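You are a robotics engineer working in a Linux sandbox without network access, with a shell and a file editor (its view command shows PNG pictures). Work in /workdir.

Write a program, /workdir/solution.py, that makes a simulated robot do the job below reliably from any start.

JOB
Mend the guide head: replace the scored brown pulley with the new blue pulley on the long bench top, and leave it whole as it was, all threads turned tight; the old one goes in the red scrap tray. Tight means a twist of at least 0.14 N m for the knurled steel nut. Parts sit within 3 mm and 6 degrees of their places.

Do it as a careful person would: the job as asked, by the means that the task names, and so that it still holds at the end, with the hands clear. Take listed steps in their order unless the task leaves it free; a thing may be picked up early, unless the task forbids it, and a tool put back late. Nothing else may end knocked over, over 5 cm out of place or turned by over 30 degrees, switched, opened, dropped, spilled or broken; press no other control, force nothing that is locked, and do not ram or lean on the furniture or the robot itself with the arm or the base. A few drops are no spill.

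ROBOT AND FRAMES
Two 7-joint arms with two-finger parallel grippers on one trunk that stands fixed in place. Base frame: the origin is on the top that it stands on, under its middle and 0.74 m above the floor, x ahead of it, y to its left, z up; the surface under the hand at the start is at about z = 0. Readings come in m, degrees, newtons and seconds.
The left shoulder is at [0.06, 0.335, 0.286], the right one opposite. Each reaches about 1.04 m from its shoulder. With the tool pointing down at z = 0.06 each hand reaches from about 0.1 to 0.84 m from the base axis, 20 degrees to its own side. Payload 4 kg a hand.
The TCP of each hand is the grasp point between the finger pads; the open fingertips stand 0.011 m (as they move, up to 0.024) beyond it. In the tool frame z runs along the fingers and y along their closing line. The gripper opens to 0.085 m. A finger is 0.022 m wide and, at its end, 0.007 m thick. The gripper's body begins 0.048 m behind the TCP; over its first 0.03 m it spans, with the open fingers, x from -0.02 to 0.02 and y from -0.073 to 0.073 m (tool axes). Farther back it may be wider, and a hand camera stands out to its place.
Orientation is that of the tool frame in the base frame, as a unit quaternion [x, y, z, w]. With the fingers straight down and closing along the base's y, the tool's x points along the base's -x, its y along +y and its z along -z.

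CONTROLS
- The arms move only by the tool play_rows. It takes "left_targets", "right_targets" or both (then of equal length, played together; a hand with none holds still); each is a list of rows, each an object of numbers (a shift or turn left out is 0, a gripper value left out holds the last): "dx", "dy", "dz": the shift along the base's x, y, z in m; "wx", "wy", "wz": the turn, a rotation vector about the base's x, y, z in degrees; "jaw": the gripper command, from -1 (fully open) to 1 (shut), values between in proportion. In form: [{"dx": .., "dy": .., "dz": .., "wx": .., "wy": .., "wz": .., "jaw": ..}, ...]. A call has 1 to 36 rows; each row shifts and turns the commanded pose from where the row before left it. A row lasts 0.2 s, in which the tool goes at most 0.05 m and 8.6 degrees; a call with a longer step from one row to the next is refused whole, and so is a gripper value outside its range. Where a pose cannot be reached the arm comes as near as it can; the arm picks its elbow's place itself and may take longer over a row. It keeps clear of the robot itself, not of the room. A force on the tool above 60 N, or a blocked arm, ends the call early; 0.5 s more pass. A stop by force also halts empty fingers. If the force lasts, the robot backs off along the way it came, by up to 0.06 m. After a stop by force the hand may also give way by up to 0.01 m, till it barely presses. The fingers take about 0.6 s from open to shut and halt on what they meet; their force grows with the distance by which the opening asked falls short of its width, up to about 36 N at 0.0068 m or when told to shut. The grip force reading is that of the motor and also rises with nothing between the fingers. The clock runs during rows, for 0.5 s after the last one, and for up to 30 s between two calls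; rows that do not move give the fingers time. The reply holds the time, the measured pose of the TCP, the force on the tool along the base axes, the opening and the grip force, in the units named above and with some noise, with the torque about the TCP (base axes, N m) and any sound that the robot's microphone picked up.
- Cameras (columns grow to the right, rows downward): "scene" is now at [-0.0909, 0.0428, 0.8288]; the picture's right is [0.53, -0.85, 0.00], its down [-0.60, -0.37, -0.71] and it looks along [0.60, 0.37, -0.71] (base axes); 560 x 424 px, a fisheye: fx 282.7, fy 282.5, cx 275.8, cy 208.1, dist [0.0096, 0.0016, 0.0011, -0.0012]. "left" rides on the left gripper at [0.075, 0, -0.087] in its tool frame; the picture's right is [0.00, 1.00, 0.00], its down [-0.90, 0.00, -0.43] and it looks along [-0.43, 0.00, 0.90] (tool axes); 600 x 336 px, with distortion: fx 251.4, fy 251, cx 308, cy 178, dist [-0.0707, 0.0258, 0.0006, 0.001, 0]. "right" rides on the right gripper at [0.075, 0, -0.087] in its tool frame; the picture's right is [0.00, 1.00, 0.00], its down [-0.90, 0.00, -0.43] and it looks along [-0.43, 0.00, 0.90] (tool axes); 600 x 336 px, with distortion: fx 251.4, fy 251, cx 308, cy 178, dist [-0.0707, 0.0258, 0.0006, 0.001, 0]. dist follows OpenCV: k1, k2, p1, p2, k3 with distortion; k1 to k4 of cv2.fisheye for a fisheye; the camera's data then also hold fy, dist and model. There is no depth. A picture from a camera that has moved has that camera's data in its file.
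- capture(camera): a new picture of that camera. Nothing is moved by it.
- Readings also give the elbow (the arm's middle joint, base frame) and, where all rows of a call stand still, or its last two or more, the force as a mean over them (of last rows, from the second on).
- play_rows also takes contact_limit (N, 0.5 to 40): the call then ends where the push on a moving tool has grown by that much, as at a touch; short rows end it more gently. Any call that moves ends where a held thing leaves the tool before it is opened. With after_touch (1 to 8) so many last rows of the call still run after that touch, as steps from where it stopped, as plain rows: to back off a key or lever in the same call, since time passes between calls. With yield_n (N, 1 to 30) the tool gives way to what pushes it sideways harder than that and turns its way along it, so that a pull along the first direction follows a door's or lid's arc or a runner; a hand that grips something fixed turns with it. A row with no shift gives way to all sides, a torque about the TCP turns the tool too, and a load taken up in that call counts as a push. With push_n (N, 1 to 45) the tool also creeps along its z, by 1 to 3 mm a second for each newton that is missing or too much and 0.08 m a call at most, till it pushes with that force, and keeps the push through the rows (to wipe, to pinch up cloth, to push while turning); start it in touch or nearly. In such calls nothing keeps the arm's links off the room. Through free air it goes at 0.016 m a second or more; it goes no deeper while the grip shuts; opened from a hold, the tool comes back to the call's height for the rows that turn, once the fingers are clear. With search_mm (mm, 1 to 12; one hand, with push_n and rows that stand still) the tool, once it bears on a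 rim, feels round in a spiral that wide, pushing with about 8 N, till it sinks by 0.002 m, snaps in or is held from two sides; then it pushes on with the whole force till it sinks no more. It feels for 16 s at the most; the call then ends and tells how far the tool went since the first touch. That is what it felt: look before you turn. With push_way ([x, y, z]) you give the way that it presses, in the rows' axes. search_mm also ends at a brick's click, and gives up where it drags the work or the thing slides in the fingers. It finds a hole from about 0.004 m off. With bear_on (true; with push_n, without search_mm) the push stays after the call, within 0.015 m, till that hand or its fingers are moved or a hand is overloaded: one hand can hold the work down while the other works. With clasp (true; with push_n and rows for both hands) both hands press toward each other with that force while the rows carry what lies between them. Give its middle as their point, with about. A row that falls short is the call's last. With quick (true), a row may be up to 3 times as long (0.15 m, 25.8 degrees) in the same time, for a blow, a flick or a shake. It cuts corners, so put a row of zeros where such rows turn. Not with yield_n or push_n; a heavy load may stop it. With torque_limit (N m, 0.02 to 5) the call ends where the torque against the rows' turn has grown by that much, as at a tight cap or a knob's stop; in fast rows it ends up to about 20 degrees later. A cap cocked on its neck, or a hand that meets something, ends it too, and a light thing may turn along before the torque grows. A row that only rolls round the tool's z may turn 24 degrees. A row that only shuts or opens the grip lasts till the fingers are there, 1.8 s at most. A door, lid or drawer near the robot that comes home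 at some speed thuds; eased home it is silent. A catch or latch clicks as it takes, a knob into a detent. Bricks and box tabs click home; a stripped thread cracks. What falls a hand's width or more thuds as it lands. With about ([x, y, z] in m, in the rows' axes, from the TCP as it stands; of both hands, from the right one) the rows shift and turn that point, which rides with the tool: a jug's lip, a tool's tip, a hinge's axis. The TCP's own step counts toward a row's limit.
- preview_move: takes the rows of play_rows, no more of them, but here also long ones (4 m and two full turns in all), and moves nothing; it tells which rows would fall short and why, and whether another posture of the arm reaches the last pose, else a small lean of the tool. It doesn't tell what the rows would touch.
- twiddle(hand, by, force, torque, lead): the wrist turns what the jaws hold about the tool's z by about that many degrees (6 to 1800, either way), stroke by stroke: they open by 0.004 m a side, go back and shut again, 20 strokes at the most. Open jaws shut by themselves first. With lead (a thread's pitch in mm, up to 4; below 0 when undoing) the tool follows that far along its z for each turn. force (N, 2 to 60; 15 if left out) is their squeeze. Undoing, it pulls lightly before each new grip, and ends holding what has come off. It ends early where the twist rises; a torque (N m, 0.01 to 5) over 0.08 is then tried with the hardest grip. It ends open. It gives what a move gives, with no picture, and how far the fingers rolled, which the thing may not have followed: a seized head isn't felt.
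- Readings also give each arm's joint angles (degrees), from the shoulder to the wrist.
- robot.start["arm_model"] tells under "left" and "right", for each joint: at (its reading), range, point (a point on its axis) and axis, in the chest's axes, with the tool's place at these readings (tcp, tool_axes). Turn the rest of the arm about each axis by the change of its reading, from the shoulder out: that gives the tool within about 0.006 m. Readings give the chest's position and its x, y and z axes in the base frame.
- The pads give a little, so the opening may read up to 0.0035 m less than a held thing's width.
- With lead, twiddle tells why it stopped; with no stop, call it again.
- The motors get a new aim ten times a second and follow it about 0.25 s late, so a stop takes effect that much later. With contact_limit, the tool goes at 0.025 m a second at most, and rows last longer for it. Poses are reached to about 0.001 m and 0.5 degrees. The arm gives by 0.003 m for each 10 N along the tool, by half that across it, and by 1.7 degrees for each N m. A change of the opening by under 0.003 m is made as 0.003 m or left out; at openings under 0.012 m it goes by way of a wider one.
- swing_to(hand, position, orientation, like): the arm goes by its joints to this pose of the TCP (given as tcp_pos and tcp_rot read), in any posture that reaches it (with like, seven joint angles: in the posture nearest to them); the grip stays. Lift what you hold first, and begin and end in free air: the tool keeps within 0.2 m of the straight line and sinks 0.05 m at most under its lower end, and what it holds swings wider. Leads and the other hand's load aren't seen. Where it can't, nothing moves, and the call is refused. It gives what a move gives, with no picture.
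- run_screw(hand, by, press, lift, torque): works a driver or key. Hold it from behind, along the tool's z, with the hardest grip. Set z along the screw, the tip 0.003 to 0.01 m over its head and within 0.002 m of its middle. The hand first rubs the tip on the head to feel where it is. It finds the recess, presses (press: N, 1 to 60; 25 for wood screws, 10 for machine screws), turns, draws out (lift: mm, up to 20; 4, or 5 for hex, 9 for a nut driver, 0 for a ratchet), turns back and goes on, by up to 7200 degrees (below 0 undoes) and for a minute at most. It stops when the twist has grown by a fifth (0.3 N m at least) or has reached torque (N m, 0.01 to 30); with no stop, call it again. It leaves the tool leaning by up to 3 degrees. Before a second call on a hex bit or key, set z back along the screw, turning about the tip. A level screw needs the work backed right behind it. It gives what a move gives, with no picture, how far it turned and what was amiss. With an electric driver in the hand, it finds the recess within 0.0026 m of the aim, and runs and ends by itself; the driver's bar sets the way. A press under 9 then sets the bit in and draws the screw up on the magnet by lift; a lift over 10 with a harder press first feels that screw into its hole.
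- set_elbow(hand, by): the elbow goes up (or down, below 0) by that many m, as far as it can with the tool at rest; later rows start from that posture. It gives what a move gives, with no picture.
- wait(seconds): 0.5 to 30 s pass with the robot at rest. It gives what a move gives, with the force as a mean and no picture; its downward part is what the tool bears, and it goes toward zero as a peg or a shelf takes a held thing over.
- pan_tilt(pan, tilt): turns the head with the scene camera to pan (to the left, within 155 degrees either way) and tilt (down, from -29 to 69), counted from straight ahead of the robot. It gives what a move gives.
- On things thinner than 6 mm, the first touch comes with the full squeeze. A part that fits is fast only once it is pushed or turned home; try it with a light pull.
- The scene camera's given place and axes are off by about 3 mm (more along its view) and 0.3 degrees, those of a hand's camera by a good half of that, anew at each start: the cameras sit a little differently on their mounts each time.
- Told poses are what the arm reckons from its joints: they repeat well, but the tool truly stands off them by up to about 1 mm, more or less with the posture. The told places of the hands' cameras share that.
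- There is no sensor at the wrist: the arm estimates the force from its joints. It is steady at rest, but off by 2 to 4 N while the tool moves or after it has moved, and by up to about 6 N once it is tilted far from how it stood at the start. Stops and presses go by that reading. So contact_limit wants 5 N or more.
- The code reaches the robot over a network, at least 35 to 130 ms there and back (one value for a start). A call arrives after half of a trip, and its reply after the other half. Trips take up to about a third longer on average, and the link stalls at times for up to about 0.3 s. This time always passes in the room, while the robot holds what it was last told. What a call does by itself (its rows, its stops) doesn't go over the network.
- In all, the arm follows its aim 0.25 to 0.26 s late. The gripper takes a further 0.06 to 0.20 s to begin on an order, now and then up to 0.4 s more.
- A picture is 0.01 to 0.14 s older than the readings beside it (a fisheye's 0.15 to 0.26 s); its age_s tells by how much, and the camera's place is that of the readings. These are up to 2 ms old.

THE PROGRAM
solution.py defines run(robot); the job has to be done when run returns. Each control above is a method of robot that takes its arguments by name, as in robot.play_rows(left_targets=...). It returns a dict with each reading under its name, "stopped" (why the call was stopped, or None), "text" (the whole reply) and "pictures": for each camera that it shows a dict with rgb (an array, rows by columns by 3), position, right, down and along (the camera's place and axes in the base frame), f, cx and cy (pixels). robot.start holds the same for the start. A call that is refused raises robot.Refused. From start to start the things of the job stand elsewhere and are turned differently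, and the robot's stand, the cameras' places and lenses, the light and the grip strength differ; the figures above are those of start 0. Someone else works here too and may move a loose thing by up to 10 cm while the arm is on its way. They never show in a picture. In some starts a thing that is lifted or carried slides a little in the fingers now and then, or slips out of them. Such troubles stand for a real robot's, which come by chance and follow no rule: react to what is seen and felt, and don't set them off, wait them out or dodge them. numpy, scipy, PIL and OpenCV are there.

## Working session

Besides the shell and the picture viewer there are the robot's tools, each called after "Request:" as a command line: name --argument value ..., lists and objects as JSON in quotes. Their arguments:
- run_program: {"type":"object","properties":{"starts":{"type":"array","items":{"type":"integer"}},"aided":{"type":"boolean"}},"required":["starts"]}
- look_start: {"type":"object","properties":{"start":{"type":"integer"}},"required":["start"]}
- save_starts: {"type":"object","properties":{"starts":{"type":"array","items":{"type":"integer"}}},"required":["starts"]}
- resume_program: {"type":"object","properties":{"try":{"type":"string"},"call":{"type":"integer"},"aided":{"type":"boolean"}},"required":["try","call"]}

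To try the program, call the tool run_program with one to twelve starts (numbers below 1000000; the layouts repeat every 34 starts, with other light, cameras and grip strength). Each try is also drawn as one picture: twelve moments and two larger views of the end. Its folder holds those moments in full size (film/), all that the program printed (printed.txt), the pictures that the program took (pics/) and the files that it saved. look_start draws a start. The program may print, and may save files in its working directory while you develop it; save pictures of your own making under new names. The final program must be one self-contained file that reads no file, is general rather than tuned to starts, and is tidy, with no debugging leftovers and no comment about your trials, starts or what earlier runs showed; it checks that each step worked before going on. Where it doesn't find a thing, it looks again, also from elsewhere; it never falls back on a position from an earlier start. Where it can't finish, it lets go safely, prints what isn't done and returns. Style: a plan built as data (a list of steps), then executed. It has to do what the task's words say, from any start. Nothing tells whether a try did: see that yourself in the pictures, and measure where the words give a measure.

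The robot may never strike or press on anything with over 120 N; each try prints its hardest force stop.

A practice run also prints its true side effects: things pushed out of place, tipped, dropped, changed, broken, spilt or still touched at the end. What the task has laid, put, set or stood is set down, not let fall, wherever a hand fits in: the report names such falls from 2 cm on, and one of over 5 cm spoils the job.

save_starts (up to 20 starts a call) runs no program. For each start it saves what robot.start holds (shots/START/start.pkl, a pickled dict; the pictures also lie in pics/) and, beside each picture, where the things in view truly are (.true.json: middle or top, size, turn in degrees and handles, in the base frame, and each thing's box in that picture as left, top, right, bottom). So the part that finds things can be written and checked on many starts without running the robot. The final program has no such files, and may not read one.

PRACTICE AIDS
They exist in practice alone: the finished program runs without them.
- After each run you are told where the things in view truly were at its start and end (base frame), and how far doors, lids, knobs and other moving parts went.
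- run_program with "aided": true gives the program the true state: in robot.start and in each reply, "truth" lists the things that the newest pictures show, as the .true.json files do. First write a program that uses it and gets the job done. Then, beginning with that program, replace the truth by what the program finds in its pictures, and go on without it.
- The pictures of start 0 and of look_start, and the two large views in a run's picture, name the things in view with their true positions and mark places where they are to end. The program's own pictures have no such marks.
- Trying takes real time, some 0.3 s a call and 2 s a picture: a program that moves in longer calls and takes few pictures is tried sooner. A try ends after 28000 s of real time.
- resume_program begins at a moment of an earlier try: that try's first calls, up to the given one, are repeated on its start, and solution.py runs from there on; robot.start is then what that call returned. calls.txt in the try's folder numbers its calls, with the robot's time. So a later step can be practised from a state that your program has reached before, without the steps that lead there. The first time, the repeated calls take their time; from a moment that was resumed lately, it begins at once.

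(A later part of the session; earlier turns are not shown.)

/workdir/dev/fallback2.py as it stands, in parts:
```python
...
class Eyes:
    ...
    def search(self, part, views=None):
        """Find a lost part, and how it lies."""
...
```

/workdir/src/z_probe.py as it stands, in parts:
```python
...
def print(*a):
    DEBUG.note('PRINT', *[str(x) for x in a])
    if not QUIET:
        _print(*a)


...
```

Request:
run_program --starts '[183,185,186,188,189,134,170,166,107,182]' --aided true

```text
start 183: the program ran to its end; ended at 881 s after 413 calls; force stops 0; side effects: none; picture: runs/039_start183/film.png
truly, at the start (base frame, m): blue pulley middle [0.379, 0.393, 0.039], turned -135.0 degrees; blue pulley middle [0.129, 0.209, 0.009], turned -170.0 degrees; blue pulley middle [0.286, 0.3, 0.039], turned -135.0 degrees; black bridge bar middle [0.332, 0.346, 0.065], turned -135.0 degrees; knurled steel nut middle [0.379, 0.393, 0.078], turned -135.0 degrees; knurled steel nut middle [0.286, 0.3, 0.078], turned -135.0 degrees; yellow axle cap middle [0.332, 0.346, 0.077], turned -135.0 degrees; scored brown pulley middle [0.332, 0.346, 0.039], turned -135.0 degrees; head scrap top [0.544, 0.502, 0.004], turned -135.0 degrees; leaflet middle [0.478, 0.095, 0.133], turned -116.0 degrees; red scrap tray middle [0.544, 0.502, 0.018], turned -135.0 degrees
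truly, at the end (base frame, m): blue pulley middle [0.379, 0.393, 0.039], turned -135.0 degrees; blue pulley middle [0.333, 0.346, 0.039], turned -95.0 degrees; blue pulley middle [0.286, 0.3, 0.039], turned -135.0 degrees; black bridge bar middle [0.332, 0.346, 0.065], turned -135.0 degrees; knurled steel nut middle [0.379, 0.393, 0.078], turned -49.0 degrees; knurled steel nut middle [0.286, 0.3, 0.078], turned -54.0 degrees; yellow axle cap middle [0.332, 0.346, 0.077], turned -135.0 degrees; scored brown pulley middle [0.545, 0.502, 0.013], turned 165.0 degrees; head scrap top [0.544, 0.502, 0.004], turned -135.0 degrees; leaflet middle [0.478, 0.095, 0.133], turned -116.0 degrees; red scrap tray middle [0.544, 0.502, 0.018], turned -135.0 degrees
the fingers did not find the bridge
PROBE near nut (-54.0, 0.078) (-54.0, 0.078) grip 42.9 bears 0.25: True (-54.0, 0.078)
PROBE far nut (-49.0, 0.078) (-49.0, 0.078) grip 43.2 bears 0.25: True (-49.0, 0.078)
The guide head is mended.

start 185: the program ran to its end; ended at 844 s after 400 calls; force stops 0; side effects: none; picture: runs/039_start185/film.png
truly, at the start (base frame, m): blue pulley middle [0.379, 0.464, 0.039], turned -135.0 degrees; blue pulley middle [0.152, 0.283, 0.009], turned 61.0 degrees; blue pulley middle [0.286, 0.371, 0.039], turned -135.0 degrees; brass spacer middle [0.286, 0.371, 0.054], turned -135.0 degrees; black bridge bar middle [0.332, 0.417, 0.065], turned -135.0 degrees; knurled steel nut middle [0.379, 0.464, 0.078], turned -135.0 degrees; knurled steel nut middle [0.286, 0.371, 0.078], turned -135.0 degrees; yellow axle cap middle [0.332, 0.417, 0.077], turned -135.0 degrees; scored brown pulley middle [0.332, 0.417, 0.039], turned -135.0 degrees; head scrap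 top [0.544, 0.573, 0.004], turned -135.0 degrees; red scrap tray middle [0.544, 0.573, 0.018], turned -135.0 degrees; leaflet middle [0.564, 0.315, 0.133], turned -143.0 degrees
truly, at the end (base frame, m): blue pulley middle [0.379, 0.464, 0.039], turned -135.0 degrees; blue pulley middle [0.333, 0.417, 0.039], turned 16.0 degrees; blue pulley middle [0.286, 0.371, 0.039], turned -135.0 degrees; brass spacer middle [0.286, 0.371, 0.054], turned -135.0 degrees; black bridge bar middle [0.333, 0.417, 0.065], turned -135.0 degrees; knurled steel nut middle [0.379, 0.464, 0.078], turned -38.0 degrees; knurled steel nut middle [0.286, 0.371, 0.078], turned -54.0 degrees; yellow axle cap middle [0.332, 0.417, 0.077], turned 113.0 degrees; scored brown pulley middle [0.546, 0.574, 0.013], turned 165.0 degrees; head scrap top [0.544, 0.573, 0.004], turned -135.0 degrees; leaflet middle [0.564, 0.315, 0.133], turned -143.0 degrees; red scrap tray middle [0.544, 0.573, 0.018], turned -135.0 degrees
PROBE near nut (-54.0, 0.078) (-54.0, 0.078) grip 40.0 bears 0.25: True (-54.0, 0.078)
PROBE far nut (-38.0, 0.078) (-38.0, 0.078) grip 39.4 bears 0.25: False (-38.0, 0.078)
The guide head is mended.

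start 186: the program ran to its end; ended at 792 s after 380 calls; force stops 0; side effects: none; picture: runs/039_start186/film.png
truly, at the start (base frame, m): blue pulley middle [0.379, 0.393, 0.039], turned -135.0 degrees; brass spacer middle [0.379, 0.393, 0.054], turned -135.0 degrees; blue pulley middle [0.408, 0.279, 0.009], turned -8.0 degrees; brass spacer middle [0.332, 0.346, 0.054], turned -135.0 degrees; blue pulley middle [0.286, 0.3, 0.039], turned -135.0 degrees; brass spacer middle [0.286, 0.3, 0.054], turned -135.0 degrees; black bridge bar middle [0.332, 0.346, 0.065], turned -135.0 degrees; knurled steel nut middle [0.379, 0.393, 0.078], turned -135.0 degrees; knurled steel nut middle [0.286, 0.3, 0.078], turned -135.0 degrees; yellow axle cap middle [0.332, 0.346, 0.077], turned -135.0 degrees; scored brown pulley middle [0.332, 0.346, 0.039], turned -135.0 degrees; head scrap top [0.544, 0.502, 0.004], turned -135.0 degrees; leaflet middle [0.578, 0.185, 0.133], turned -139.0 degrees; red scrap tray middle [0.544, 0.502, 0.018], turned -135.0 degrees
truly, at the end (base frame, m): blue pulley middle [0.379, 0.393, 0.039], turned -135.0 degrees; blue pulley middle [0.333, 0.346, 0.039], turned -7.0 degrees; blue pulley middle [0.286, 0.3, 0.039], turned -135.0 degrees; brass spacer middle [0.286, 0.3, 0.054], turned -135.0 degrees; black bridge bar middle [0.333, 0.347, 0.065], turned -135.0 degrees; knurled steel nut middle [0.379, 0.393, 0.078], turned -56.0 degrees; knurled steel nut middle [0.286, 0.3, 0.078], turned -55.0 degrees; yellow axle cap middle [0.332, 0.346, 0.077], turned -135.0 degrees; scored brown pulley middle [0.542, 0.503, 0.013], turned 165.0 degrees; head scrap top [0.544, 0.502, 0.004], turned -135.0 degrees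; leaflet middle [0.578, 0.185, 0.133], turned -139.0 degrees; red scrap tray middle [0.544, 0.502, 0.018], turned -135.0 degrees
PROBE near nut (-55.0, 0.078) (-55.0, 0.078) grip 40.4 bears 0.25: True (-55.0, 0.078)
PROBE far nut (-56.0, 0.078) (-56.0, 0.078) grip 40.8 bears 0.25: True (-56.0, 0.078)
The guide head is mended.

start 188: the program ran to its end; ended at 1035 s after 449 calls; force stops 0; side effects: none; picture: runs/039_start188/film.png
truly, at the start (base frame, m): blue pulley middle [0.344, 0.429, 0.039], turned -135.0 degrees; blue pulley middle [0.184, 0.243, 0.009], turned -101.0 degrees; brass spacer middle [0.297, 0.382, 0.054], turned -135.0 degrees; blue pulley middle [0.25, 0.335, 0.039], turned -135.0 degrees; brass spacer middle [0.25, 0.335, 0.054], turned -135.0 degrees; black bridge bar middle [0.297, 0.382, 0.065], turned -135.0 degrees; knurled steel nut middle [0.344, 0.429, 0.078], turned -135.0 degrees; knurled steel nut middle [0.25, 0.335, 0.078], turned -135.0 degrees; yellow axle cap middle [0.297, 0.382, 0.077], turned -135.0 degrees; scored brown pulley middle [0.297, 0.382, 0.039], turned -135.0 degrees; head scrap top [0.509, 0.537, 0.004], turned -135.0 degrees; red scrap tray middle [0.509, 0.537, 0.018], turned -135.0 degrees; leaflet middle [0.55, 0.292, 0.133], turned -145.0 degrees
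truly, at the end (base frame, m): blue pulley middle [0.344, 0.429, 0.039], turned -135.0 degrees; blue pulley middle [0.297, 0.382, 0.039], turned -57.0 degrees; blue pulley middle [0.25, 0.335, 0.039], turned -135.0 degrees; brass spacer middle [0.25, 0.335, 0.054], turned -135.0 degrees; black bridge bar middle [0.297, 0.381, 0.065], turned -135.0 degrees; knurled steel nut middle [0.344, 0.429, 0.078], turned -45.0 degrees; knurled steel nut middle [0.25, 0.335, 0.078], turned -93.0 degrees; yellow axle cap middle [0.297, 0.382, 0.077], turned -136.0 degrees; scored brown pulley middle [0.509, 0.538, 0.013], turned -80.0 degrees; head scrap top [0.509, 0.537, 0.004], turned -135.0 degrees; leaflet middle [0.55, 0.292, 0.133], turned -145.0 degrees; red scrap tray middle [0.509, 0.537, 0.018], turned -135.0 degrees
the new pulley slipped out of the fingers
PROBE near nut (-93.0, 0.078) (-93.0, 0.078) grip 38.8 bears 0.25: True (-93.0, 0.078)
PROBE far nut (-45.0, 0.078) (-45.0, 0.078) grip 38.5 bears 0.25: True (-45.0, 0.078)
The guide head is mended.

start 189: the program ran to its end; ended at 855 s after 417 calls; force stops 0; side effects: none; picture: runs/039_start189/film.png
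truly, at the start (base frame, m): blue pulley middle [0.379, 0.393, 0.039], turned -135.0 degrees; blue pulley middle [0.354, 0.277, 0.009], turned -150.0 degrees; blue pulley middle [0.286, 0.3, 0.039], turned -135.0 degrees; brass spacer middle [0.286, 0.3, 0.054], turned -135.0 degrees; black bridge bar middle [0.332, 0.346, 0.065], turned -135.0 degrees; knurled steel nut middle [0.379, 0.393, 0.078], turned -135.0 degrees; knurled steel nut middle [0.286, 0.3, 0.078], turned -135.0 degrees; yellow axle cap middle [0.332, 0.346, 0.077], turned -135.0 degrees; scored brown pulley middle [0.332, 0.346, 0.039], turned -135.0 degrees; head scrap top [0.544, 0.502, 0.004], turned -135.0 degrees; leaflet middle [0.456, 0.122, 0.133], turned -144.0 degrees; red scrap tray middle [0.544, 0.502, 0.018], turned -135.0 degrees
truly, at the end (base frame, m): blue pulley middle [0.379, 0.393, 0.039], turned -135.0 degrees; blue pulley middle [0.332, 0.346, 0.039], turned 120.0 degrees; blue pulley middle [0.286, 0.3, 0.039], turned -135.0 degrees; brass spacer middle [0.286, 0.3, 0.054], turned -135.0 degrees; black bridge bar middle [0.332, 0.347, 0.065], turned -135.0 degrees; knurled steel nut middle [0.379, 0.393, 0.078], turned -28.0 degrees; knurled steel nut middle [0.286, 0.3, 0.078], turned -47.0 degrees; yellow axle cap middle [0.332, 0.346, 0.077], turned -135.0 degrees; scored brown pulley middle [0.546, 0.506, 0.013], turned -75.0 degrees; head scrap top [0.544, 0.502, 0.004], turned -135.0 degrees; leaflet middle [0.456, 0.122, 0.133], turned -144.0 degrees; red scrap tray middle [0.544, 0.502, 0.018], turned -135.0 degrees
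PROBE near nut (-47.0, 0.078) (-47.0, 0.078) grip 37.2 bears 0.25: True (-47.0, 0.078)
PROBE far nut (-28.0, 0.078) (-28.0, 0.078) grip 36.8 bears 0.25: False (-28.0, 0.078)
The guide head is mended.

start 134: the program ran to its end; ended at 1087 s after 544 calls; force stops 0; side effects: none; picture: runs/039_start134/film.png
truly, at the start (base frame, m): blue pulley middle [0.379, 0.393, 0.039], turned -135.0 degrees; brass spacer middle [0.379, 0.393, 0.054], turned -135.0 degrees; blue pulley middle [0.221, 0.221, 0.009], turned 157.0 degrees; brass spacer middle [0.332, 0.346, 0.054], turned -135.0 degrees; blue pulley middle [0.286, 0.3, 0.039], turned -135.0 degrees; brass spacer middle [0.286, 0.3, 0.054], turned -135.0 degrees; black bridge bar middle [0.332, 0.346, 0.065], turned -135.0 degrees; knurled steel nut middle [0.379, 0.393, 0.078], turned -135.0 degrees; knurled steel nut middle [0.286, 0.3, 0.078], turned -135.0 degrees; yellow axle cap middle [0.332, 0.346, 0.077], turned -135.0 degrees; scored brown pulley middle [0.332, 0.346, 0.039], turned -135.0 degrees; head scrap top [0.544, 0.502, 0.004], turned -135.0 degrees; leaflet middle [0.448, 0.102, 0.133], turned -117.0 degrees; red scrap tray middle [0.544, 0.502, 0.018], turned -135.0 degrees
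truly, at the end (base frame, m): blue pulley middle [0.379, 0.393, 0.039], turned -135.0 degrees; blue pulley middle [0.333, 0.347, 0.039], turned -67.0 degrees; blue pulley middle [0.286, 0.3, 0.039], turned -135.0 degrees; brass spacer middle [0.286, 0.3, 0.054], turned -135.0 degrees; black bridge bar middle [0.333, 0.346, 0.065], turned -135.0 degrees; knurled steel nut middle [0.379, 0.393, 0.078], turned 49.0 degrees; knurled steel nut middle [0.286, 0.3, 0.078], turned -53.0 degrees; yellow axle cap middle [0.332, 0.346, 0.077], turned -134.0 degrees; scored brown pulley middle [0.546, 0.503, 0.013], turned 171.0 degrees; head scrap top [0.544, 0.502, 0.004], turned -135.0 degrees; leaflet middle [0.448, 0.102, 0.133], turned -117.0 degrees; red scrap tray middle [0.544, 0.502, 0.018], turned -135.0 degrees
PROBE near nut (-53.0, 0.078) (-53.0, 0.078) grip 31.9 bears 0.25: True (-53.0, 0.078)
the far nut slipped out of the fingers
PROBE far nut (49.0, 0.078) (49.0, 0.078) grip 31.6 bears 0.25: False (49.0, 0.078)
The guide head is mended.

start 170: the program ran to its end; ended at 836 s after 386 calls; force stops 0; side effects: none; picture: runs/039_start170/film.png
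truly, at the start (base frame, m): blue pulley middle [0.379, 0.393, 0.039], turned -135.0 degrees; blue pulley middle [0.369, 0.272, 0.009], turned 59.0 degrees; blue pulley middle [0.286, 0.3, 0.039], turned -135.0 degrees; black bridge bar middle [0.332, 0.346, 0.065], turned -135.0 degrees; knurled steel nut middle [0.379, 0.393, 0.078], turned -135.0 degrees; knurled steel nut middle [0.286, 0.3, 0.078], turned -135.0 degrees; yellow axle cap middle [0.332, 0.346, 0.077], turned -135.0 degrees; scored brown pulley middle [0.332, 0.346, 0.039], turned -135.0 degrees; head scrap top [0.544, 0.502, 0.004], turned -135.0 degrees; leaflet middle [0.55, 0.148, 0.133], turned -131.0 degrees; red scrap tray middle [0.544, 0.502, 0.018], turned -135.0 degrees
truly, at the end (base frame, m): blue pulley middle [0.379, 0.393, 0.039], turned -135.0 degrees; blue pulley middle [0.333, 0.346, 0.039], turned -16.0 degrees; blue pulley middle [0.286, 0.3, 0.039], turned -135.0 degrees; brass spacer middle [0.286, 0.3, 0.054], turned -135.0 degrees; black bridge bar middle [0.333, 0.347, 0.065], turned -135.0 degrees; knurled steel nut middle [0.379, 0.393, 0.078], turned -40.0 degrees; knurled steel nut middle [0.286, 0.3, 0.078], turned -49.0 degrees; yellow axle cap middle [0.332, 0.346, 0.077], turned -135.0 degrees; scored brown pulley middle [0.546, 0.502, 0.013], turned -75.0 degrees; head scrap top [0.544, 0.502, 0.004], turned -135.0 degrees; leaflet middle [0.55, 0.148, 0.133], turned -131.0 degrees; red scrap tray middle [0.544, 0.502, 0.018], turned -135.0 degrees
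PROBE near nut (-49.0, 0.078) (-49.0, 0.078) grip 33.2 bears 0.25: True (-49.0, 0.078)
PROBE far nut (-40.0, 0.078) (-40.0, 0.078) grip 32.8 bears 0.25: True (-40.0, 0.078)
The guide head is mended.

start 166: the program ran to its end; ended at 800 s after 388 calls; force stops 0; side effects: none; picture: runs/039_start166/film.png
truly, at the start (base frame, m): blue pulley middle [0.379, 0.393, 0.039], turned -135.0 degrees; blue pulley middle [0.181, 0.328, 0.009], turned 155.0 degrees; blue pulley middle [0.286, 0.3, 0.039], turned -135.0 degrees; brass spacer middle [0.286, 0.3, 0.054], turned -135.0 degrees; black bridge bar middle [0.332, 0.346, 0.065], turned -135.0 degrees; knurled steel nut middle [0.379, 0.393, 0.078], turned -135.0 degrees; knurled steel nut middle [0.286, 0.3, 0.078], turned -135.0 degrees; yellow axle cap middle [0.332, 0.346, 0.077], turned -135.0 degrees; scored brown pulley middle [0.332, 0.346, 0.039], turned -135.0 degrees; head scrap top [0.544, 0.502, 0.004], turned -135.0 degrees; leaflet middle [0.481, 0.156, 0.133], turned -133.0 degrees; red scrap tray middle [0.544, 0.502, 0.018], turned -135.0 degrees
truly, at the end (base frame, m): blue pulley middle [0.379, 0.393, 0.039], turned -135.0 degrees; blue pulley middle [0.332, 0.346, 0.039], turned -115.0 degrees; blue pulley middle [0.286, 0.3, 0.039], turned -135.0 degrees; brass spacer middle [0.286, 0.3, 0.054], turned -135.0 degrees; black bridge bar middle [0.333, 0.347, 0.065], turned -135.0 degrees; knurled steel nut middle [0.379, 0.393, 0.078], turned -48.0 degrees; knurled steel nut middle [0.286, 0.3, 0.078], turned -52.0 degrees; yellow axle cap middle [0.332, 0.346, 0.077], turned -135.0 degrees; scored brown pulley middle [0.544, 0.502, 0.013], turned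 -75.0 degrees; head scrap top [0.544, 0.502, 0.004], turned -135.0 degrees; leaflet middle [0.481, 0.156, 0.133], turned -133.0 degrees; red scrap tray middle [0.544, 0.502, 0.018], turned -135.0 degrees
PROBE near nut (-52.0, 0.078) (-52.0, 0.078) grip 32.5 bears 0.25: True (-52.0, 0.078)
PROBE far nut (-48.0, 0.078) (-48.0, 0.078) grip 32.6 bears 0.25: True (-48.0, 0.078)
The guide head is mended.

start 107: the program ran to its end; ended at 803 s after 390 calls; force stops 0; side effects: none; picture: runs/039_start107/film.png
truly, at the start (base frame, m): blue pulley middle [0.379, 0.393, 0.039], turned -135.0 degrees; brass spacer middle [0.379, 0.393, 0.054], turned -135.0 degrees; blue pulley middle [0.187, 0.337, 0.009], turned -26.0 degrees; brass spacer middle [0.332, 0.346, 0.054], turned -135.0 degrees; blue pulley middle [0.286, 0.3, 0.039], turned -135.0 degrees; brass spacer middle [0.286, 0.3, 0.054], turned -135.0 degrees; black bridge bar middle [0.332, 0.346, 0.065], turned -135.0 degrees; knurled steel nut middle [0.379, 0.393, 0.078], turned -135.0 degrees; knurled steel nut middle [0.286, 0.3, 0.078], turned -135.0 degrees; yellow axle cap middle [0.332, 0.346, 0.077], turned -135.0 degrees; scored brown pulley middle [0.332, 0.346, 0.039], turned -135.0 degrees; head scrap top [0.317, 0.476, 0.004], turned 54.0 degrees; red scrap tray middle [0.317, 0.476, 0.018], turned 54.0 degrees; leaflet middle [0.569, 0.223, 0.133], turned -142.0 degrees
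truly, at the end (base frame, m): blue pulley middle [0.379, 0.393, 0.039], turned -135.0 degrees; blue pulley middle [0.333, 0.346, 0.039], turned 64.0 degrees; blue pulley middle [0.286, 0.3, 0.039], turned -135.0 degrees; brass spacer middle [0.286, 0.3, 0.054], turned -135.0 degrees; black bridge bar middle [0.332, 0.346, 0.065], turned -135.0 degrees; knurled steel nut middle [0.379, 0.393, 0.078], turned -61.0 degrees; knurled steel nut middle [0.286, 0.3, 0.078], turned -53.0 degrees; yellow axle cap middle [0.332, 0.346, 0.077], turned -135.0 degrees; scored brown pulley middle [0.318, 0.475, 0.013], turned -180.0 degrees; head scrap top [0.317, 0.476, 0.004], turned 54.0 degrees; red scrap tray middle [0.317, 0.476, 0.018], turned 54.0 degrees; leaflet middle [0.569, 0.223, 0.133], turned -142.0 degrees
PROBE near nut (-53.0, 0.078) (-53.0, 0.078) grip 32.8 bears 0.25: True (-53.0, 0.078)
PROBE far nut (-62.0, 0.078) (-62.0, 0.078) grip 32.6 bears 0.25: True (-61.0, 0.078)
The guide head is mended.

start 182: the program ran to its end; ended at 986 s after 454 calls; force stops 0; side effects: none; picture: runs/039_start182/film.png
truly, at the start (base frame, m): blue pulley middle [0.379, 0.393, 0.039], turned -135.0 degrees; blue pulley middle [0.261, 0.085, 0.009], turned -57.0 degrees; blue pulley middle [0.286, 0.3, 0.039], turned -135.0 degrees; brass spacer middle [0.286, 0.3, 0.054], turned -135.0 degrees; black bridge bar middle [0.332, 0.346, 0.065], turned -135.0 degrees; knurled steel nut middle [0.379, 0.393, 0.078], turned -135.0 degrees; knurled steel nut middle [0.286, 0.3, 0.078], turned -135.0 degrees; yellow axle cap middle [0.332, 0.346, 0.077], turned -135.0 degrees; scored brown pulley middle [0.332, 0.346, 0.039], turned -135.0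 degrees; head scrap top [0.544, 0.502, 0.004], turned -135.0 degrees; leaflet middle [0.554, 0.247, 0.133], turned -138.0 degrees; red scrap tray middle [0.544, 0.502, 0.018], turned -135.0 degrees
truly, at the end (base frame, m): blue pulley middle [0.379, 0.393, 0.039], turned -135.0 degrees; blue pulley middle [0.333, 0.346, 0.039], turned -59.0 degrees; blue pulley middle [0.286, 0.3, 0.039], turned -135.0 degrees; brass spacer middle [0.286, 0.3, 0.054], turned -135.0 degrees; black bridge bar middle [0.333, 0.347, 0.065], turned -135.0 degrees; knurled steel nut middle [0.379, 0.393, 0.078], turned -55.0 degrees; knurled steel nut middle [0.286, 0.3, 0.078], turned -55.0 degrees; yellow axle cap middle [0.332, 0.346, 0.077], turned -135.0 degrees; scored brown pulley middle [0.546, 0.502, 0.013], turned 160.0 degrees; head scrap top [0.544, 0.502, 0.004], turned -135.0 degrees; leaflet middle [0.554, 0.247, 0.133], turned -138.0 degrees; red scrap tray middle [0.544, 0.502, 0.018], turned -135.0 degrees
the far nut slipped out of the fingers
PROBE near nut (-55.0, 0.078) (-55.0, 0.078) grip 44.4 bears 0.25: True (-55.0, 0.078)
the far nut did not go on
PROBE far nut (-55.0, 0.078) (-55.0, 0.078) grip 44.7 bears 0.25: True (-55.0, 0.078)
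The guide head is mended.
```

```bash
cd /workdir; for d in runs/039_start*; do echo "== $d"; python3 - $d <<'E'
import re,sys
top=None; out=[]
for l in open(sys.argv[1]+'/log.txt'):
    if l.startswith('STEP'):
        if out: print('  ',' '.join(out))
        top=None; out=[]
    m=re.search(r'H lower_to \(\[.*?, 0\.10\d*\] y(-?\d+)',l)
    if m and top is None: top=int(m.group(1)); turns=0
    m=re.search(r'\] y(-?[\d.]+) l.*torque_limit\': ([\d.]+)',l)
    if m and top is not None:
        a=(top-float(m.group(1))+20)%360-20; turns+=a/360
        if 'stopped in row' in l or turns>6: out.append(f"{turns:.2f}{'*' if 'stopped in row' in l else ''}")
    if ' twiddle ' in l:
        out.append('['+re.search(r"'torque': ([\d.]+)",l)[1]+' '+re.search(r"rolled: ([-\d.]+)",l)[1]+' '+re.search(r"strokes: (\d)",l)[1]+(' ROSE' if 'rose' in l else ' '+str(re.findall('stopped.*',l)))+']')
E
done; grep -B3 -A3 "meets_twist.*False" runs/039_start189/log.txt | cut -c1-300 | tail -12
```

```text
== runs/039_start107
   6.09* [0.18000000000000002 1.0 2 ROSE] [0.25 0.0 2 ROSE]
   6.02* [0.18000000000000002 0.0 2 ROSE] [0.25 0.0 2 ROSE]
== runs/039_start134
   6.00* [0.18000000000000002 10.0 1 []] 6.02* [0.18000000000000002 0.0 2 ROSE] [0.25 0.0 2 ROSE]
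   6.15* [0.18000000000000002 0.0 2 ROSE] [0.25 10.0 1 []]
== runs/039_start166
   6.03* [0.18000000000000002 0.0 2 ROSE] [0.25 0.0 2 ROSE]
   6.00* [0.18000000000000002 0.0 2 ROSE] [0.25 0.0 2 ROSE]
== runs/039_start170
   4.27* [0.18000000000000002 10.0 1 []] 4.76* [0.18000000000000002 10.0 1 []] 6.11* [0.18000000000000002 0.0 2 ROSE] [0.25 0.0 2 ROSE]
   6.07* [0.18000000000000002 0.0 2 ROSE] [0.25 0.0 2 ROSE]
== runs/039_start182
   6.00* [0.18000000000000002 0.0 2 ROSE] [0.25 0.0 2 ROSE]
   6.02* [0.18000000000000002 0.0 2 ROSE] [0.25 0.0 2 ROSE]
== runs/039_start183
   6.00* [0.18000000000000002 0.0 2 ROSE] [0.25 0.0 2 ROSE]
   6.08* [0.18000000000000002 0.0 2 ROSE] [0.25 0.0 2 ROSE]
== runs/039_start185
   0.01* [0.18000000000000002 10.0 1 []] 6.03* [0.18000000000000002 10.0 1 []] 6.05* [0.18000000000000002 1.0 2 ROSE] [0.25 1.0 2 ROSE]
   6.06* [0.18000000000000002 0.0 2 ROSE] [0.25 10.0 1 []]
== runs/039_start186
   0.28* [0.18000000000000002 10.0 1 []] 5.98* [0.18000000000000002 0.0 2 ROSE] [0.25 0.0 2 ROSE]
   6.01* [0.18000000000000002 0.0 2 ROSE] [0.25 0.0 2 ROSE]
== runs/039_start188
   5.25* [0.18000000000000002 10.0 1 []] 6.01* [0.18000000000000002 0.0 2 ROSE] [0.25 0.0 2 ROSE]
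   6.02* [0.18000000000000002 0.0 2 ROSE] [0.25 0.0 2 ROSE]
== runs/039_start189
   3.36* [0.18000000000000002 10.0 1 []] 4.82* [0.18000000000000002 10.0 1 []] 5.37* [0.18000000000000002 10.0 1 []] 5.94* [0.18000000000000002 10.0 1 []] 5.96* [0.18000000000000002 10.0 1 []] 6.06* [0.18000000000000002 10.0 1 []] 6.07* [0.18000000000000002 1.0 2 ROSE] [0.25 0.0 2 ROSE]
   2.42* [0.18000000000000002 10.0 1 []] 4.19* [0.18000000000000002 10.0 1 []] 5.93* [0.18000000000000002 0.0 2 ROSE] [0.25 10.0 1 []]
 J meets_twist  -> False cpu0.0
   362 t760.2 n4 [0.379, 0.394, 0.1005] y-60.1 l-0.0 F [0.5, 1.9, 0.5] Tz -0.06 w 0.0348 0.1 j [3, 22, 19, 127, -13, 32, -94] el 0.6749 sag0.00   
   363 t761.2 n1 [0.3793, 0.3941, 0.1006] y-60.0 l-0.0 F [1.2, 2.5, 0.5] Tz -0.07 w 0.0249 36.9 j [3, 22, 19, 127, -13, 33, -94] el 0.6751 sag0.00   
   364 t763.5 n8 [0.3806, 0.393, 0.1002] y-199.9 l0.3 F [4.9, 0.7, 4.7] Tz 0.12 w 0.0249 36.3 j [-60, 49, -77, 124, 59, 59, -31] el 0.5671 sag0.11  {'torque_limit': 0.3} 
--
   388 t816.5 n4 [0.38, 0.3936, 0.0986] y-59.7 l0.1 F [-0.3, 1.6, 0.1] Tz -0.03 w 0.0352 0.0 j [20, 26, 41, 127, -29, 37, -78] el 0.662 sag0.01   
   389 t817.7 n1 [0.3797, 0.3938, 0.0983] y-59.7 l0.1 F [1.3, 1.5, -0.1] Tz -0.13 w 0.0249 36.8 j [20, 26, 41, 127, -28, 36, -78] el 0.6632 sag0.01   
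   390 t822.3 n0 [0.3797, 0.3941, 0.0982] y-69.9 l0.1 F [-0.7, 1.8, -0.3] Tz -0.23 w 0.0372 0.0 j [17, 25, 38, 127, -26, 36, -70] el 0.6641 sag0.01 twiddle {'hand': 'left', 'by': 10, 'force': 60, 'torque': 0.25, 'lead': 1.25} ['fingers rolled: 10.0', 'strokes: 1']
 J meets_twist  -> False cpu0.0
PRINT PROBE far nut (-28.0, 0.078) (-28.0, 0.078) grip 36.8 bears 0.25: False (-28.0, 0.078)
   391 t824.1 n6 [0.3798, 0.3936, 0.1686] y-69.9 l-0.0 F [1.2, 1.5, -1.9] Tz -0.09 w 0.0372 0.1 j [25, 16, 45, 121, -15, 48, -81] el 0.6891 sag0.01   
   PIC 392 _probe/leave_fitted/check
```

```bash
cd /workdir; cat runs/0[23]*_start*/printed.txt | grep -v PROBE | grep -vE '^(twiddle|undo|[-0-9])' | sed -E 's/(near|far|new|old) //' | sort | uniq -c | sort -rn | head -30; grep -l "not on its axle" runs/0[23]*_start*/printed.txt; cat src/d_hand.py
```

```text
     93 The guide head is mended.
     35 the nut slipped out of the fingers
     28 there is no clear way for the arm
     17 the pulley slipped out of the fingers
     13 the spacer is not where it was
     10 there is no room to take the spacer
      9 the bridge slipped out of the fingers
      7 the nut is stuck
      7 the fingers did not find the nut
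      7 the arm did not get through (None)
      6 the spacer is not on its axle
      5 the nut did not catch its thread
      4 the fingers did not find the spacer
      4 the fingers did not find the cap
      4 the bridge found no bare bench to stand on
      4 Not done: tighten the nut; tighten the far nut; press the cap home
      4 Not done: fit the spacer; fit the bridge; tighten the nut; tighten the far nut; press the cap home
      3 there is no room to take the pulley
      3 the spacer is not to be seen
      3 the nut jammed before it was down
      3 
      2 the spacer slipped out of the fingers
      2 the pulley did not go on
      2 the fingers did not find the pulley
      2 the fingers did not find the bridge
      2 arch
      2 Not done: tighten the nut; press the cap home
      2 IndexError: boolean index did not match indexed array along axis 0; size of axis is 325 but size of corresponding boolean axis is 4
      2   File "solution.py", line 736, in candidates
      2   File "solution.py", line 1394, in likely_places
runs/020_start106/printed.txt
runs/020_start108/printed.txt
runs/020_start111/printed.txt
runs/020_start112/printed.txt
runs/020_start113/printed.txt
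runs/020_start116/printed.txt


# ------------------------------------------------------------------- moving and handling

HOVER = 0.07            # how far above a grip the hand waits and looks
PLAY = 0.014            # how much wider than a part the fingers open
DRAG = 0.04             # how far a part is drawn out of a tight place
YAWS = np.arange(-345.0, 30.0, 15.0)
LEANS = range(-45, 51, 5)
TOPPLE = 20             # how far from level a part may be set down and still settle as meant
NUDGES = np.array([reach * about_z(angle)[:, 0]
                   for reach in (0.003, 0.006, 0.011) for angle in range(0, 360, 45)])


@dataclass(frozen=True, eq=False)
class Grip:
    pose: Pose
    width: float            # of the part between the fingers
    rest: float             # the lean at which to set the part down again
    tilt: float             # how far from upright it will then be
    plain: bool = True      # whether it holds an upright part squarely by its middle


def grip_on(part, yaw, lean):
    """The grip that closes on a part's middle, with the fingertips just off its support."""
    kind, closing = part.kind, about_z(yaw)[:, 1]
    width = kind.extent(part.axes, closing) + kind.extent(part.axes, -closing)
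    toe = kind.toe if part.tilt < 1 else 0.002
    depth = min(kind.extent(part.axes, -UP) - toe, 0.012)
    tip, slant = fingertip(width), np.radians(lean)
    height = tip * np.cos(slant) + 0.011 * abs(np.sin(slant)) - depth
    pose = Pose(part.centre + about_z(yaw) @ [(tip - 0.007) * np.sin(slant), 0, height], yaw, lean)
    ahead, aside, up = part.axes[:, 2] @ about_z(yaw)
    upright = lean - np.degrees(np.arctan2(ahead, up))
    rightable = abs(aside) < (0.7 if kind.oblong else 0.1)
    rests = [(abs(wrap(turn, 180 if kind.reversible else 360)), abs(upright + turn), upright + turn)
             for turn in range(-180, 181, 180 if kind.oblong else 90)
             if rightable and LEANS[0] - TOPPLE <= upright + turn <= LEANS[-1]]
    tilt, _, rest = min(rests, default=(200, 0, lean))
    return Grip(pose, width, rest, tilt, part.tilt < 1)


class Hand:
    """The left hand with what it holds: plans its way among the known things."""

    def __init__(self, arm, bench):
        self.arm, self.bench = arm, bench
        self.part, self.grip = None, None
        self.hold = None        # the held part's centre and axes in the tool frame
        self.mishaps = []       # poses that did not work out

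    def load_at(self, pose):
        """Centre and axes of the held part in this pose of the tool."""
        return pose.at + pose.axes @ self.hold[0], pose.axes @ self.hold[1]

    def pose_for(self, centre, yaw, short=0):
        """The pose that brings the held part to `centre`, the right way up or `short` of that."""
        pose = Pose(centre, yaw, max(self.grip.rest - short * np.sign(self.grip.rest), LEANS[0]))
        return pose.shifted(-pose.axes @ self.hold[0])

    def load_points(self, pose):
        centre, axes = self.load_at(pose)
        return centre + self.part.kind.skin @ axes.T

    # -- room and routes

    def room(self, poses, opening, solids):
        """The least clearance of the hand and its load in these poses."""
        skin = hand_points(round(opening, 3))
        points = [pose.at + skin @ pose.axes.T for pose in poses]
        points += [self.load_points(pose) for pose in poses if self.part]
        return distances(solids, np.vstack(points), 0.02).min()

    def qualms(self, pose):
        """What it costs that poses like this one have not worked out before."""
        return sum(6.0 for other in self.mishaps if np.linalg.norm(other.at - pose.at) < 0.02
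                   and abs(other.yaw - pose.yaw) < 25 and abs(other.lean - pose.lean) < 12)

    def hazard(self, pose, opening, solids):
        """What the tightness of going down into this pose costs; None if it cannot be done."""
        way = [pose.raised(up) for up in (0, 0.02, 0.045, HOVER)]
        if not (way[0].in_reach() and way[-1].in_reach()):
            return None
        skin = hand_points(round(opening, 3))
        points = np.vstack([step.at + skin @ step.axes.T for step in way])
        margins = np.tile(np.where(skin[:, 2] > -0.02, 0.0005, 0.003), len(way))
        gaps = distances(solids, points, 0.02) - margins
        if gaps.min() < 0:
            return None
        cost, near = self.qualms(pose) + pose.strain, gaps < 0.011
        if near.any():
            nudged = distances(solids, points[near] + NUDGES[:, None], 0.02)
            cost += 12 * (nudged < margins[near]).any(axis=1).mean()
        return cost

    def route(self, goal, opening):
        """A low, clear way to the goal, or None."""
        start, solids = self.arm.pose, self.bench.everything()
        given = min(self.room([pose], opening, solids) for pose in (start, goal))
        least = min(0.005, given)
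        if not goal.in_reach(170):
            return None

        @lru_cache(maxsize=None)
        def legs(lift, bulge, hang):
            height = max(start.at[2], goal.at[2], min(start.at[2], goal.at[2]) + lift)
            a, b = (replace(pose, at=level(pose.at, height)) for pose in (start, goal))
            across = (between(a, a.hanging) + between(a.hanging, b.hanging, bulge)
                      + between(b.hanging, b)) if hang else between(a, b, bulge)
            return line(start, a, 0.03), across, line(b, goal, 0.03)

        def tightness(detour):
            up, across, down = legs(*detour)
            if not all(pose.in_reach(170) for pose in across[2:-1]):
                return None
            room = self.room(up + down, opening, solids)
            if room > least - 0.001:
                pieces = (line(a, b, 0.016) for a, b in zip(up[-1:] + across, across))
                room = self.room(sum(pieces, []), opening, solids)
            return 30 * max(0.011 - room, 0) if room > least - 0.001 else None

        def clear(pose):
            return (pose.in_reach(170)
                    and self.room([pose], opening, solids) > min(0.012, given) - 0.001)

        leaning = max(abs(start.lean), abs(goal.lean)) > 3
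        detours = product((0, 0.03, 0.06, 0.1, 0.16, 0.23, 0.3), (0, 0.04, -0.04, 0.09),
                          (False, True) if leaning else (False,))
        options = [(d[0] + abs(d[1]) / 2 + 0.04 * d[2], d) for d in detours]
        ways = (sum(legs(*detour), []) for detour in best_first(options, tightness))
        ways = chain(islice(ways, 6), islice(roundabout_ways(start, goal, clear), 2))
        return next(filter(self.arm.can_follow, ways), None)

    def go(self, goal, opening=None):
        """Go to the goal if there is a way to it, and tell whether there was."""
        self.arm.raise_elbow()
        if self.arm.tangled and not self.part:
            self.arm.move(self.arm.pose.raised(max(0.33 - self.arm.at[2], 0.0)), 0.02)
            self.arm.swing_home()
        way = self.route(goal, self.arm.opening if opening is None else opening)
        if way is None:
            return False
        stopped = self.arm.play(way, opening)
        self.check_hold()
        if stopped or np.linalg.norm(self.arm.at - goal.at) > 0.005:
            self.mishaps += [goal, goal.raised(-HOVER)]
            self.arm.resume()
            raise Trouble(f'the arm did not get through ({stopped})')
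        self.arm.settle()
        self.arm.raise_elbow()
        return True

    def approach(self, poses, above):
        """Go above the first of the poses that there is a way to, and return that pose."""
        for pose in islice(poses, 8):
            if self.go(pose.raised(above)):
                return pose
        raise Trouble('there is no clear way for the arm')

    def reach_for(self, part, grips):
        """Hover, with the fingers open, over the first of the grips that there is a way to."""
        for grip in islice(grips, 8):
            if self.go(grip.pose.raised(HOVER), grip.width + PLAY):
                return grip
        if part.state == 'loose':
            self.drag(part)
        raise Trouble(f'there is no room to take the {part.name}')

    # -- taking hold

    def grips(self, part, leans=LEANS, ceiling=np.inf):
        """The ways to take a part that there is room for, the best first.

        Grips that hold it upright at one of the given leans are preferred.
        """
        kind, liked = part.kind, self.bench.yaw - 180
        square = bearing(part.axes[:, 0 if kind.oblong else 2]) + np.arange(-540, 181, 90)
        yaws = YAWS if part.tilt < 1 or part.tilt > 179 else np.r_[square, YAWS[::2]]
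        shifts = [(0, 0)] + [(ahead, up) for ahead in (0, 1, -1) for up in (0, 0.003, 0.006)
                             if (ahead or up) and up < kind.extent(part.axes, -UP) - 0.002]
        options = []
        for yaw, slant in product(square[::2] if kind.oblong else yaws, LEANS):
            if not Pose(part.centre, yaw, slant).in_reach(160):
                continue
            grip = grip_on(part, yaw, slant)
            if kind.oblong and grip.tilt > 0:
                continue
            leaning = abs(slant) + abs(grip.rest) + max(LEANS[0] - grip.rest, 0)
            cost = (leaning / 10 + grip.tilt / 6 + abs(yaw - liked) / 200
                    + 8 * (grip.plain and slant not in leans))
            for ahead, up in shifts:
                off_middle = 10 + 3 * abs(ahead) + 800 * up if ahead or up else 0
                options.append((cost + off_middle, (grip, ahead, up)))

        def shifted(grip, ahead, up):
            shift = about_z(grip.pose.yaw) @ [ahead * (0.03 if kind.oblong else 0.006), 0, up]
            plain = grip.plain and not shift.any()
            return replace(grip, pose=grip.pose.shifted(shift), plain=plain)

        def tightness(way):
            grip = shifted(*way)
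            return self.hazard(grip.pose, grip.width + PLAY, solids)

        solids = self.bench.everything(part)
        ranked = best_first([option for option in options if option[0] < ceiling], tightness)
        return (shifted(*way) for way in ranked)

    def drag(self, part):
        """Draw a part that cannot be gripped toward free room, with the fingertips on its top."""
        arm, solids = self.arm, self.bench.everything(part)
        around = standing(solids)
        skin = part.centre + part.kind.skin @ part.axes.T
        top, options = skin[skin[:, 2] > skin[:, 2].max() - 0.002].mean(axis=0), []
        for angle in range(0, 360, 20):
            way = about_z(angle)[:, 0]
            gaps = [replace(part, centre=part.centre + far * way + 0.003 * UP).gap_to(around)
                    for far in np.linspace(0, DRAG, 5)]
            cost = 200 * (min(gaps[0], 0.003) - min(gaps) - gaps[-1])
            cost += 2 * part.kind.oblong * abs(way @ part.axes[:, 0])
            for yaw, lean in product(YAWS[::2], (0, 15, -15, 30, -30, 45)):
                pose = Pose(top, yaw, lean)
                pose = pose.shifted(-pose.axes @ [-0.011 * np.sign(lean), 0, fingertip(0)])
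                options.append((cost + abs(lean) / 15, (pose, DRAG * way)))

        def hazards(option):
            costs = [self.hazard(option[0].shifted(shift), 0.0, solids) for shift in (0, option[1])]
            return None if None in costs else sum(costs)

        for pose, shift in islice(best_first(options, hazards), 8):
            if self.go(pose.raised(0.03), 0.0):
                if arm.move(pose.raised(-0.006), 0.003, contact_limit=5):
                    arm.move(arm.pose.raised(-0.002))
                    arm.move(arm.pose.shifted(shift), 0.004, contact_limit=15)
                arm.move(arm.pose.raised(HOVER))
                self.mishaps.append(pose)
                part.centre = part.centre + shift
                break
        part.state = 'lost'

    def close_on(self, part, grip):
        """Go down on a part and shut the fingers on it."""
        self.arm.move(grip.pose.raised(0.04))
        touched = self.arm.move(grip.pose, 0.005, contact_limit=8)
        if touched and self.arm.at[2] > grip.pose.at[2] + 0.003:
            failure = 'met something above'
        elif self.arm.set_jaws(0.0) < 0.005:
            failure = 'did not find'
        elif grip.plain and abs(self.arm.opening - grip.width + 0.0005) > 0.003:
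            failure = 'did not close squarely on'
        else:
            return
        self.mishaps.append(grip.pose)
        part.state = 'lost' if part.state == 'loose' else part.state
        raise Trouble(f'the fingers {failure} the {part.name}')

    def take_up(self, part, grip):
        """Count the part as held in this grip, and lift it straight up till it is clear."""
        pose, righted = self.arm.pose, Pose(np.zeros(3), 0.0, grip.rest).axes.T
        self.part, self.grip, part.state = part, grip, 'held'
        self.hold = ((part.centre - pose.at) @ pose.axes * [1, 0, 1],
                     righted if grip.tilt == 0 else pose.axes.T @ part.axes)
        self.lift_clear()

    def lift_clear(self):
        points, solids = self.load_points(self.arm.pose), self.bench.everything()
        rises = max(0.04 - points[:, 2].min(), 0.0) + np.arange(0, 0.1, 0.005)
        enough = (up for up in rises if distances(solids, points + up * UP).min() > 0.011)
        stopped = self.arm.move(self.arm.pose.raised(next(enough, rises[-1])), 0.008)
        self.check_hold()
        if stopped:
            part = self.part
            self.let_go('lost')
            raise Trouble(f'the {part.name} is stuck')

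    def check_hold(self):
        """Notice a part that has left the fingers."""
        empty = self.arm.opening < 0.005 or 'left the tool' in (self.arm.reply['stopped'] or '')
        if self.part and empty:
            part, self.part = self.part, None
            part.state, part.centre = 'lost', self.load_at(self.arm.pose)[0]
            raise Trouble(f'the {part.name} slipped out of the fingers')

    # -- setting down

    def lower_to(self, pose, limit):
        """Lower the held part till it bears; returns how far above the pose that was, or None."""
        touched = self.arm.move(pose.raised(-0.006), 0.003, contact_limit=limit)
        self.check_hold()
        return self.arm.at[2] - pose.at[2] if touched else None

    def let_go(self, state):
        """Open the fingers and rise off the part."""
        self.part.centre, self.part.axes = self.load_at(self.arm.pose)
        self.part.state, self.part = state, None
        self.withdraw()

    def withdraw(self):
        pose = self.arm.pose
        opening = self.arm.opening + PLAY * (self.arm.read('gripper_force') > 10)
        self.arm.play(line(pose, pose.raised(HOVER), 0.015), opening)
        self.arm.settle()

    def parking_poses(self):
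        """Poses that stand the held part on free bench, where it can be taken up again."""
        bench, part, grip = self.bench, self.part, self.grip
        solids = bench.everything()
        around = standing(solids)
        others = bench.solids_of(bench.those('loose'))
        options = []
        for yaw, short in product(YAWS, (0, TOPPLE / 2, TOPPLE) if abs(grip.rest) > 25 else (0,)):
            pose = self.pose_for(np.zeros(3), yaw, short)
            tips = pose.at + hand_points(round(grip.width + PLAY, 3)) @ pose.axes.T
            pose = pose.raised(-min(self.load_points(pose)[:, 2].min(), tips[:, 2].min()))
            for along, across in product(np.arange(-0.3, 0.31, 0.02), np.arange(-0.16, 0.17, 0.02)):
                spot = bench.on_head(along, across)
                cost = 10 * apart(spot, bench.centre) + 5 * apart(spot, self.arm.at) + short / 10
                options.append((cost + abs(yaw - bench.yaw + 180) / 400, pose.shifted(spot)))

        def crowding(pose):
            tried = any(apart(pose.at, mishap.at) < 0.04 for mishap in self.mishaps)
            if tried or not pose.in_reach(spare=0.01):
                return None
            points = self.load_points(pose)
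            if distances(around, points).min() < 0.03 or distances(others, points).min() < 0.045:
                return None
            cost = self.hazard(pose.raised(0.003), grip.width + PLAY, solids)
            if cost is None:
                return None
            if grip.tilt == 0:
                upright = replace(pose.raised(0.003), lean=0.0)
                again = self.hazard(upright, grip.width + PLAY, solids)
                return cost + again if again is not None and upright.in_reach(135, 0.01) else None
            centre, axes = self.load_at(pose)[0], self.load_at(replace(pose, lean=grip.rest))[1]
            parked = replace(part, centre=level(centre, part.kind.extent(axes, -UP)), axes=axes)
            regrips = self.grips(parked, ceiling=12 + 15 * (parked.tilt > 135))
            return cost if next(regrips, None) else None

        return best_first(options, crowding)

    def park(self):
        """Set the held part down on the bench. Unless held squarely, it has to be found anew."""
        part, grip = self.part, self.grip
        pose = self.approach(self.parking_poses(), 0.04)
        self.arm.move(pose.raised(0.015), 0.01, contact_limit=8)
        self.check_hold()
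        above = self.lower_to(pose, 5)
        if above is None or above > 0.008:
            self.mishaps.append(pose)
            raise Trouble(f'the {part.name} found no bare bench to stand on')
        self.let_go('loose' if grip.plain else 'lost')
        part.centre = level(part.centre, part.kind.height / 2)
        part.axes = about_z(bearing(part.axes[:, 0]))
```

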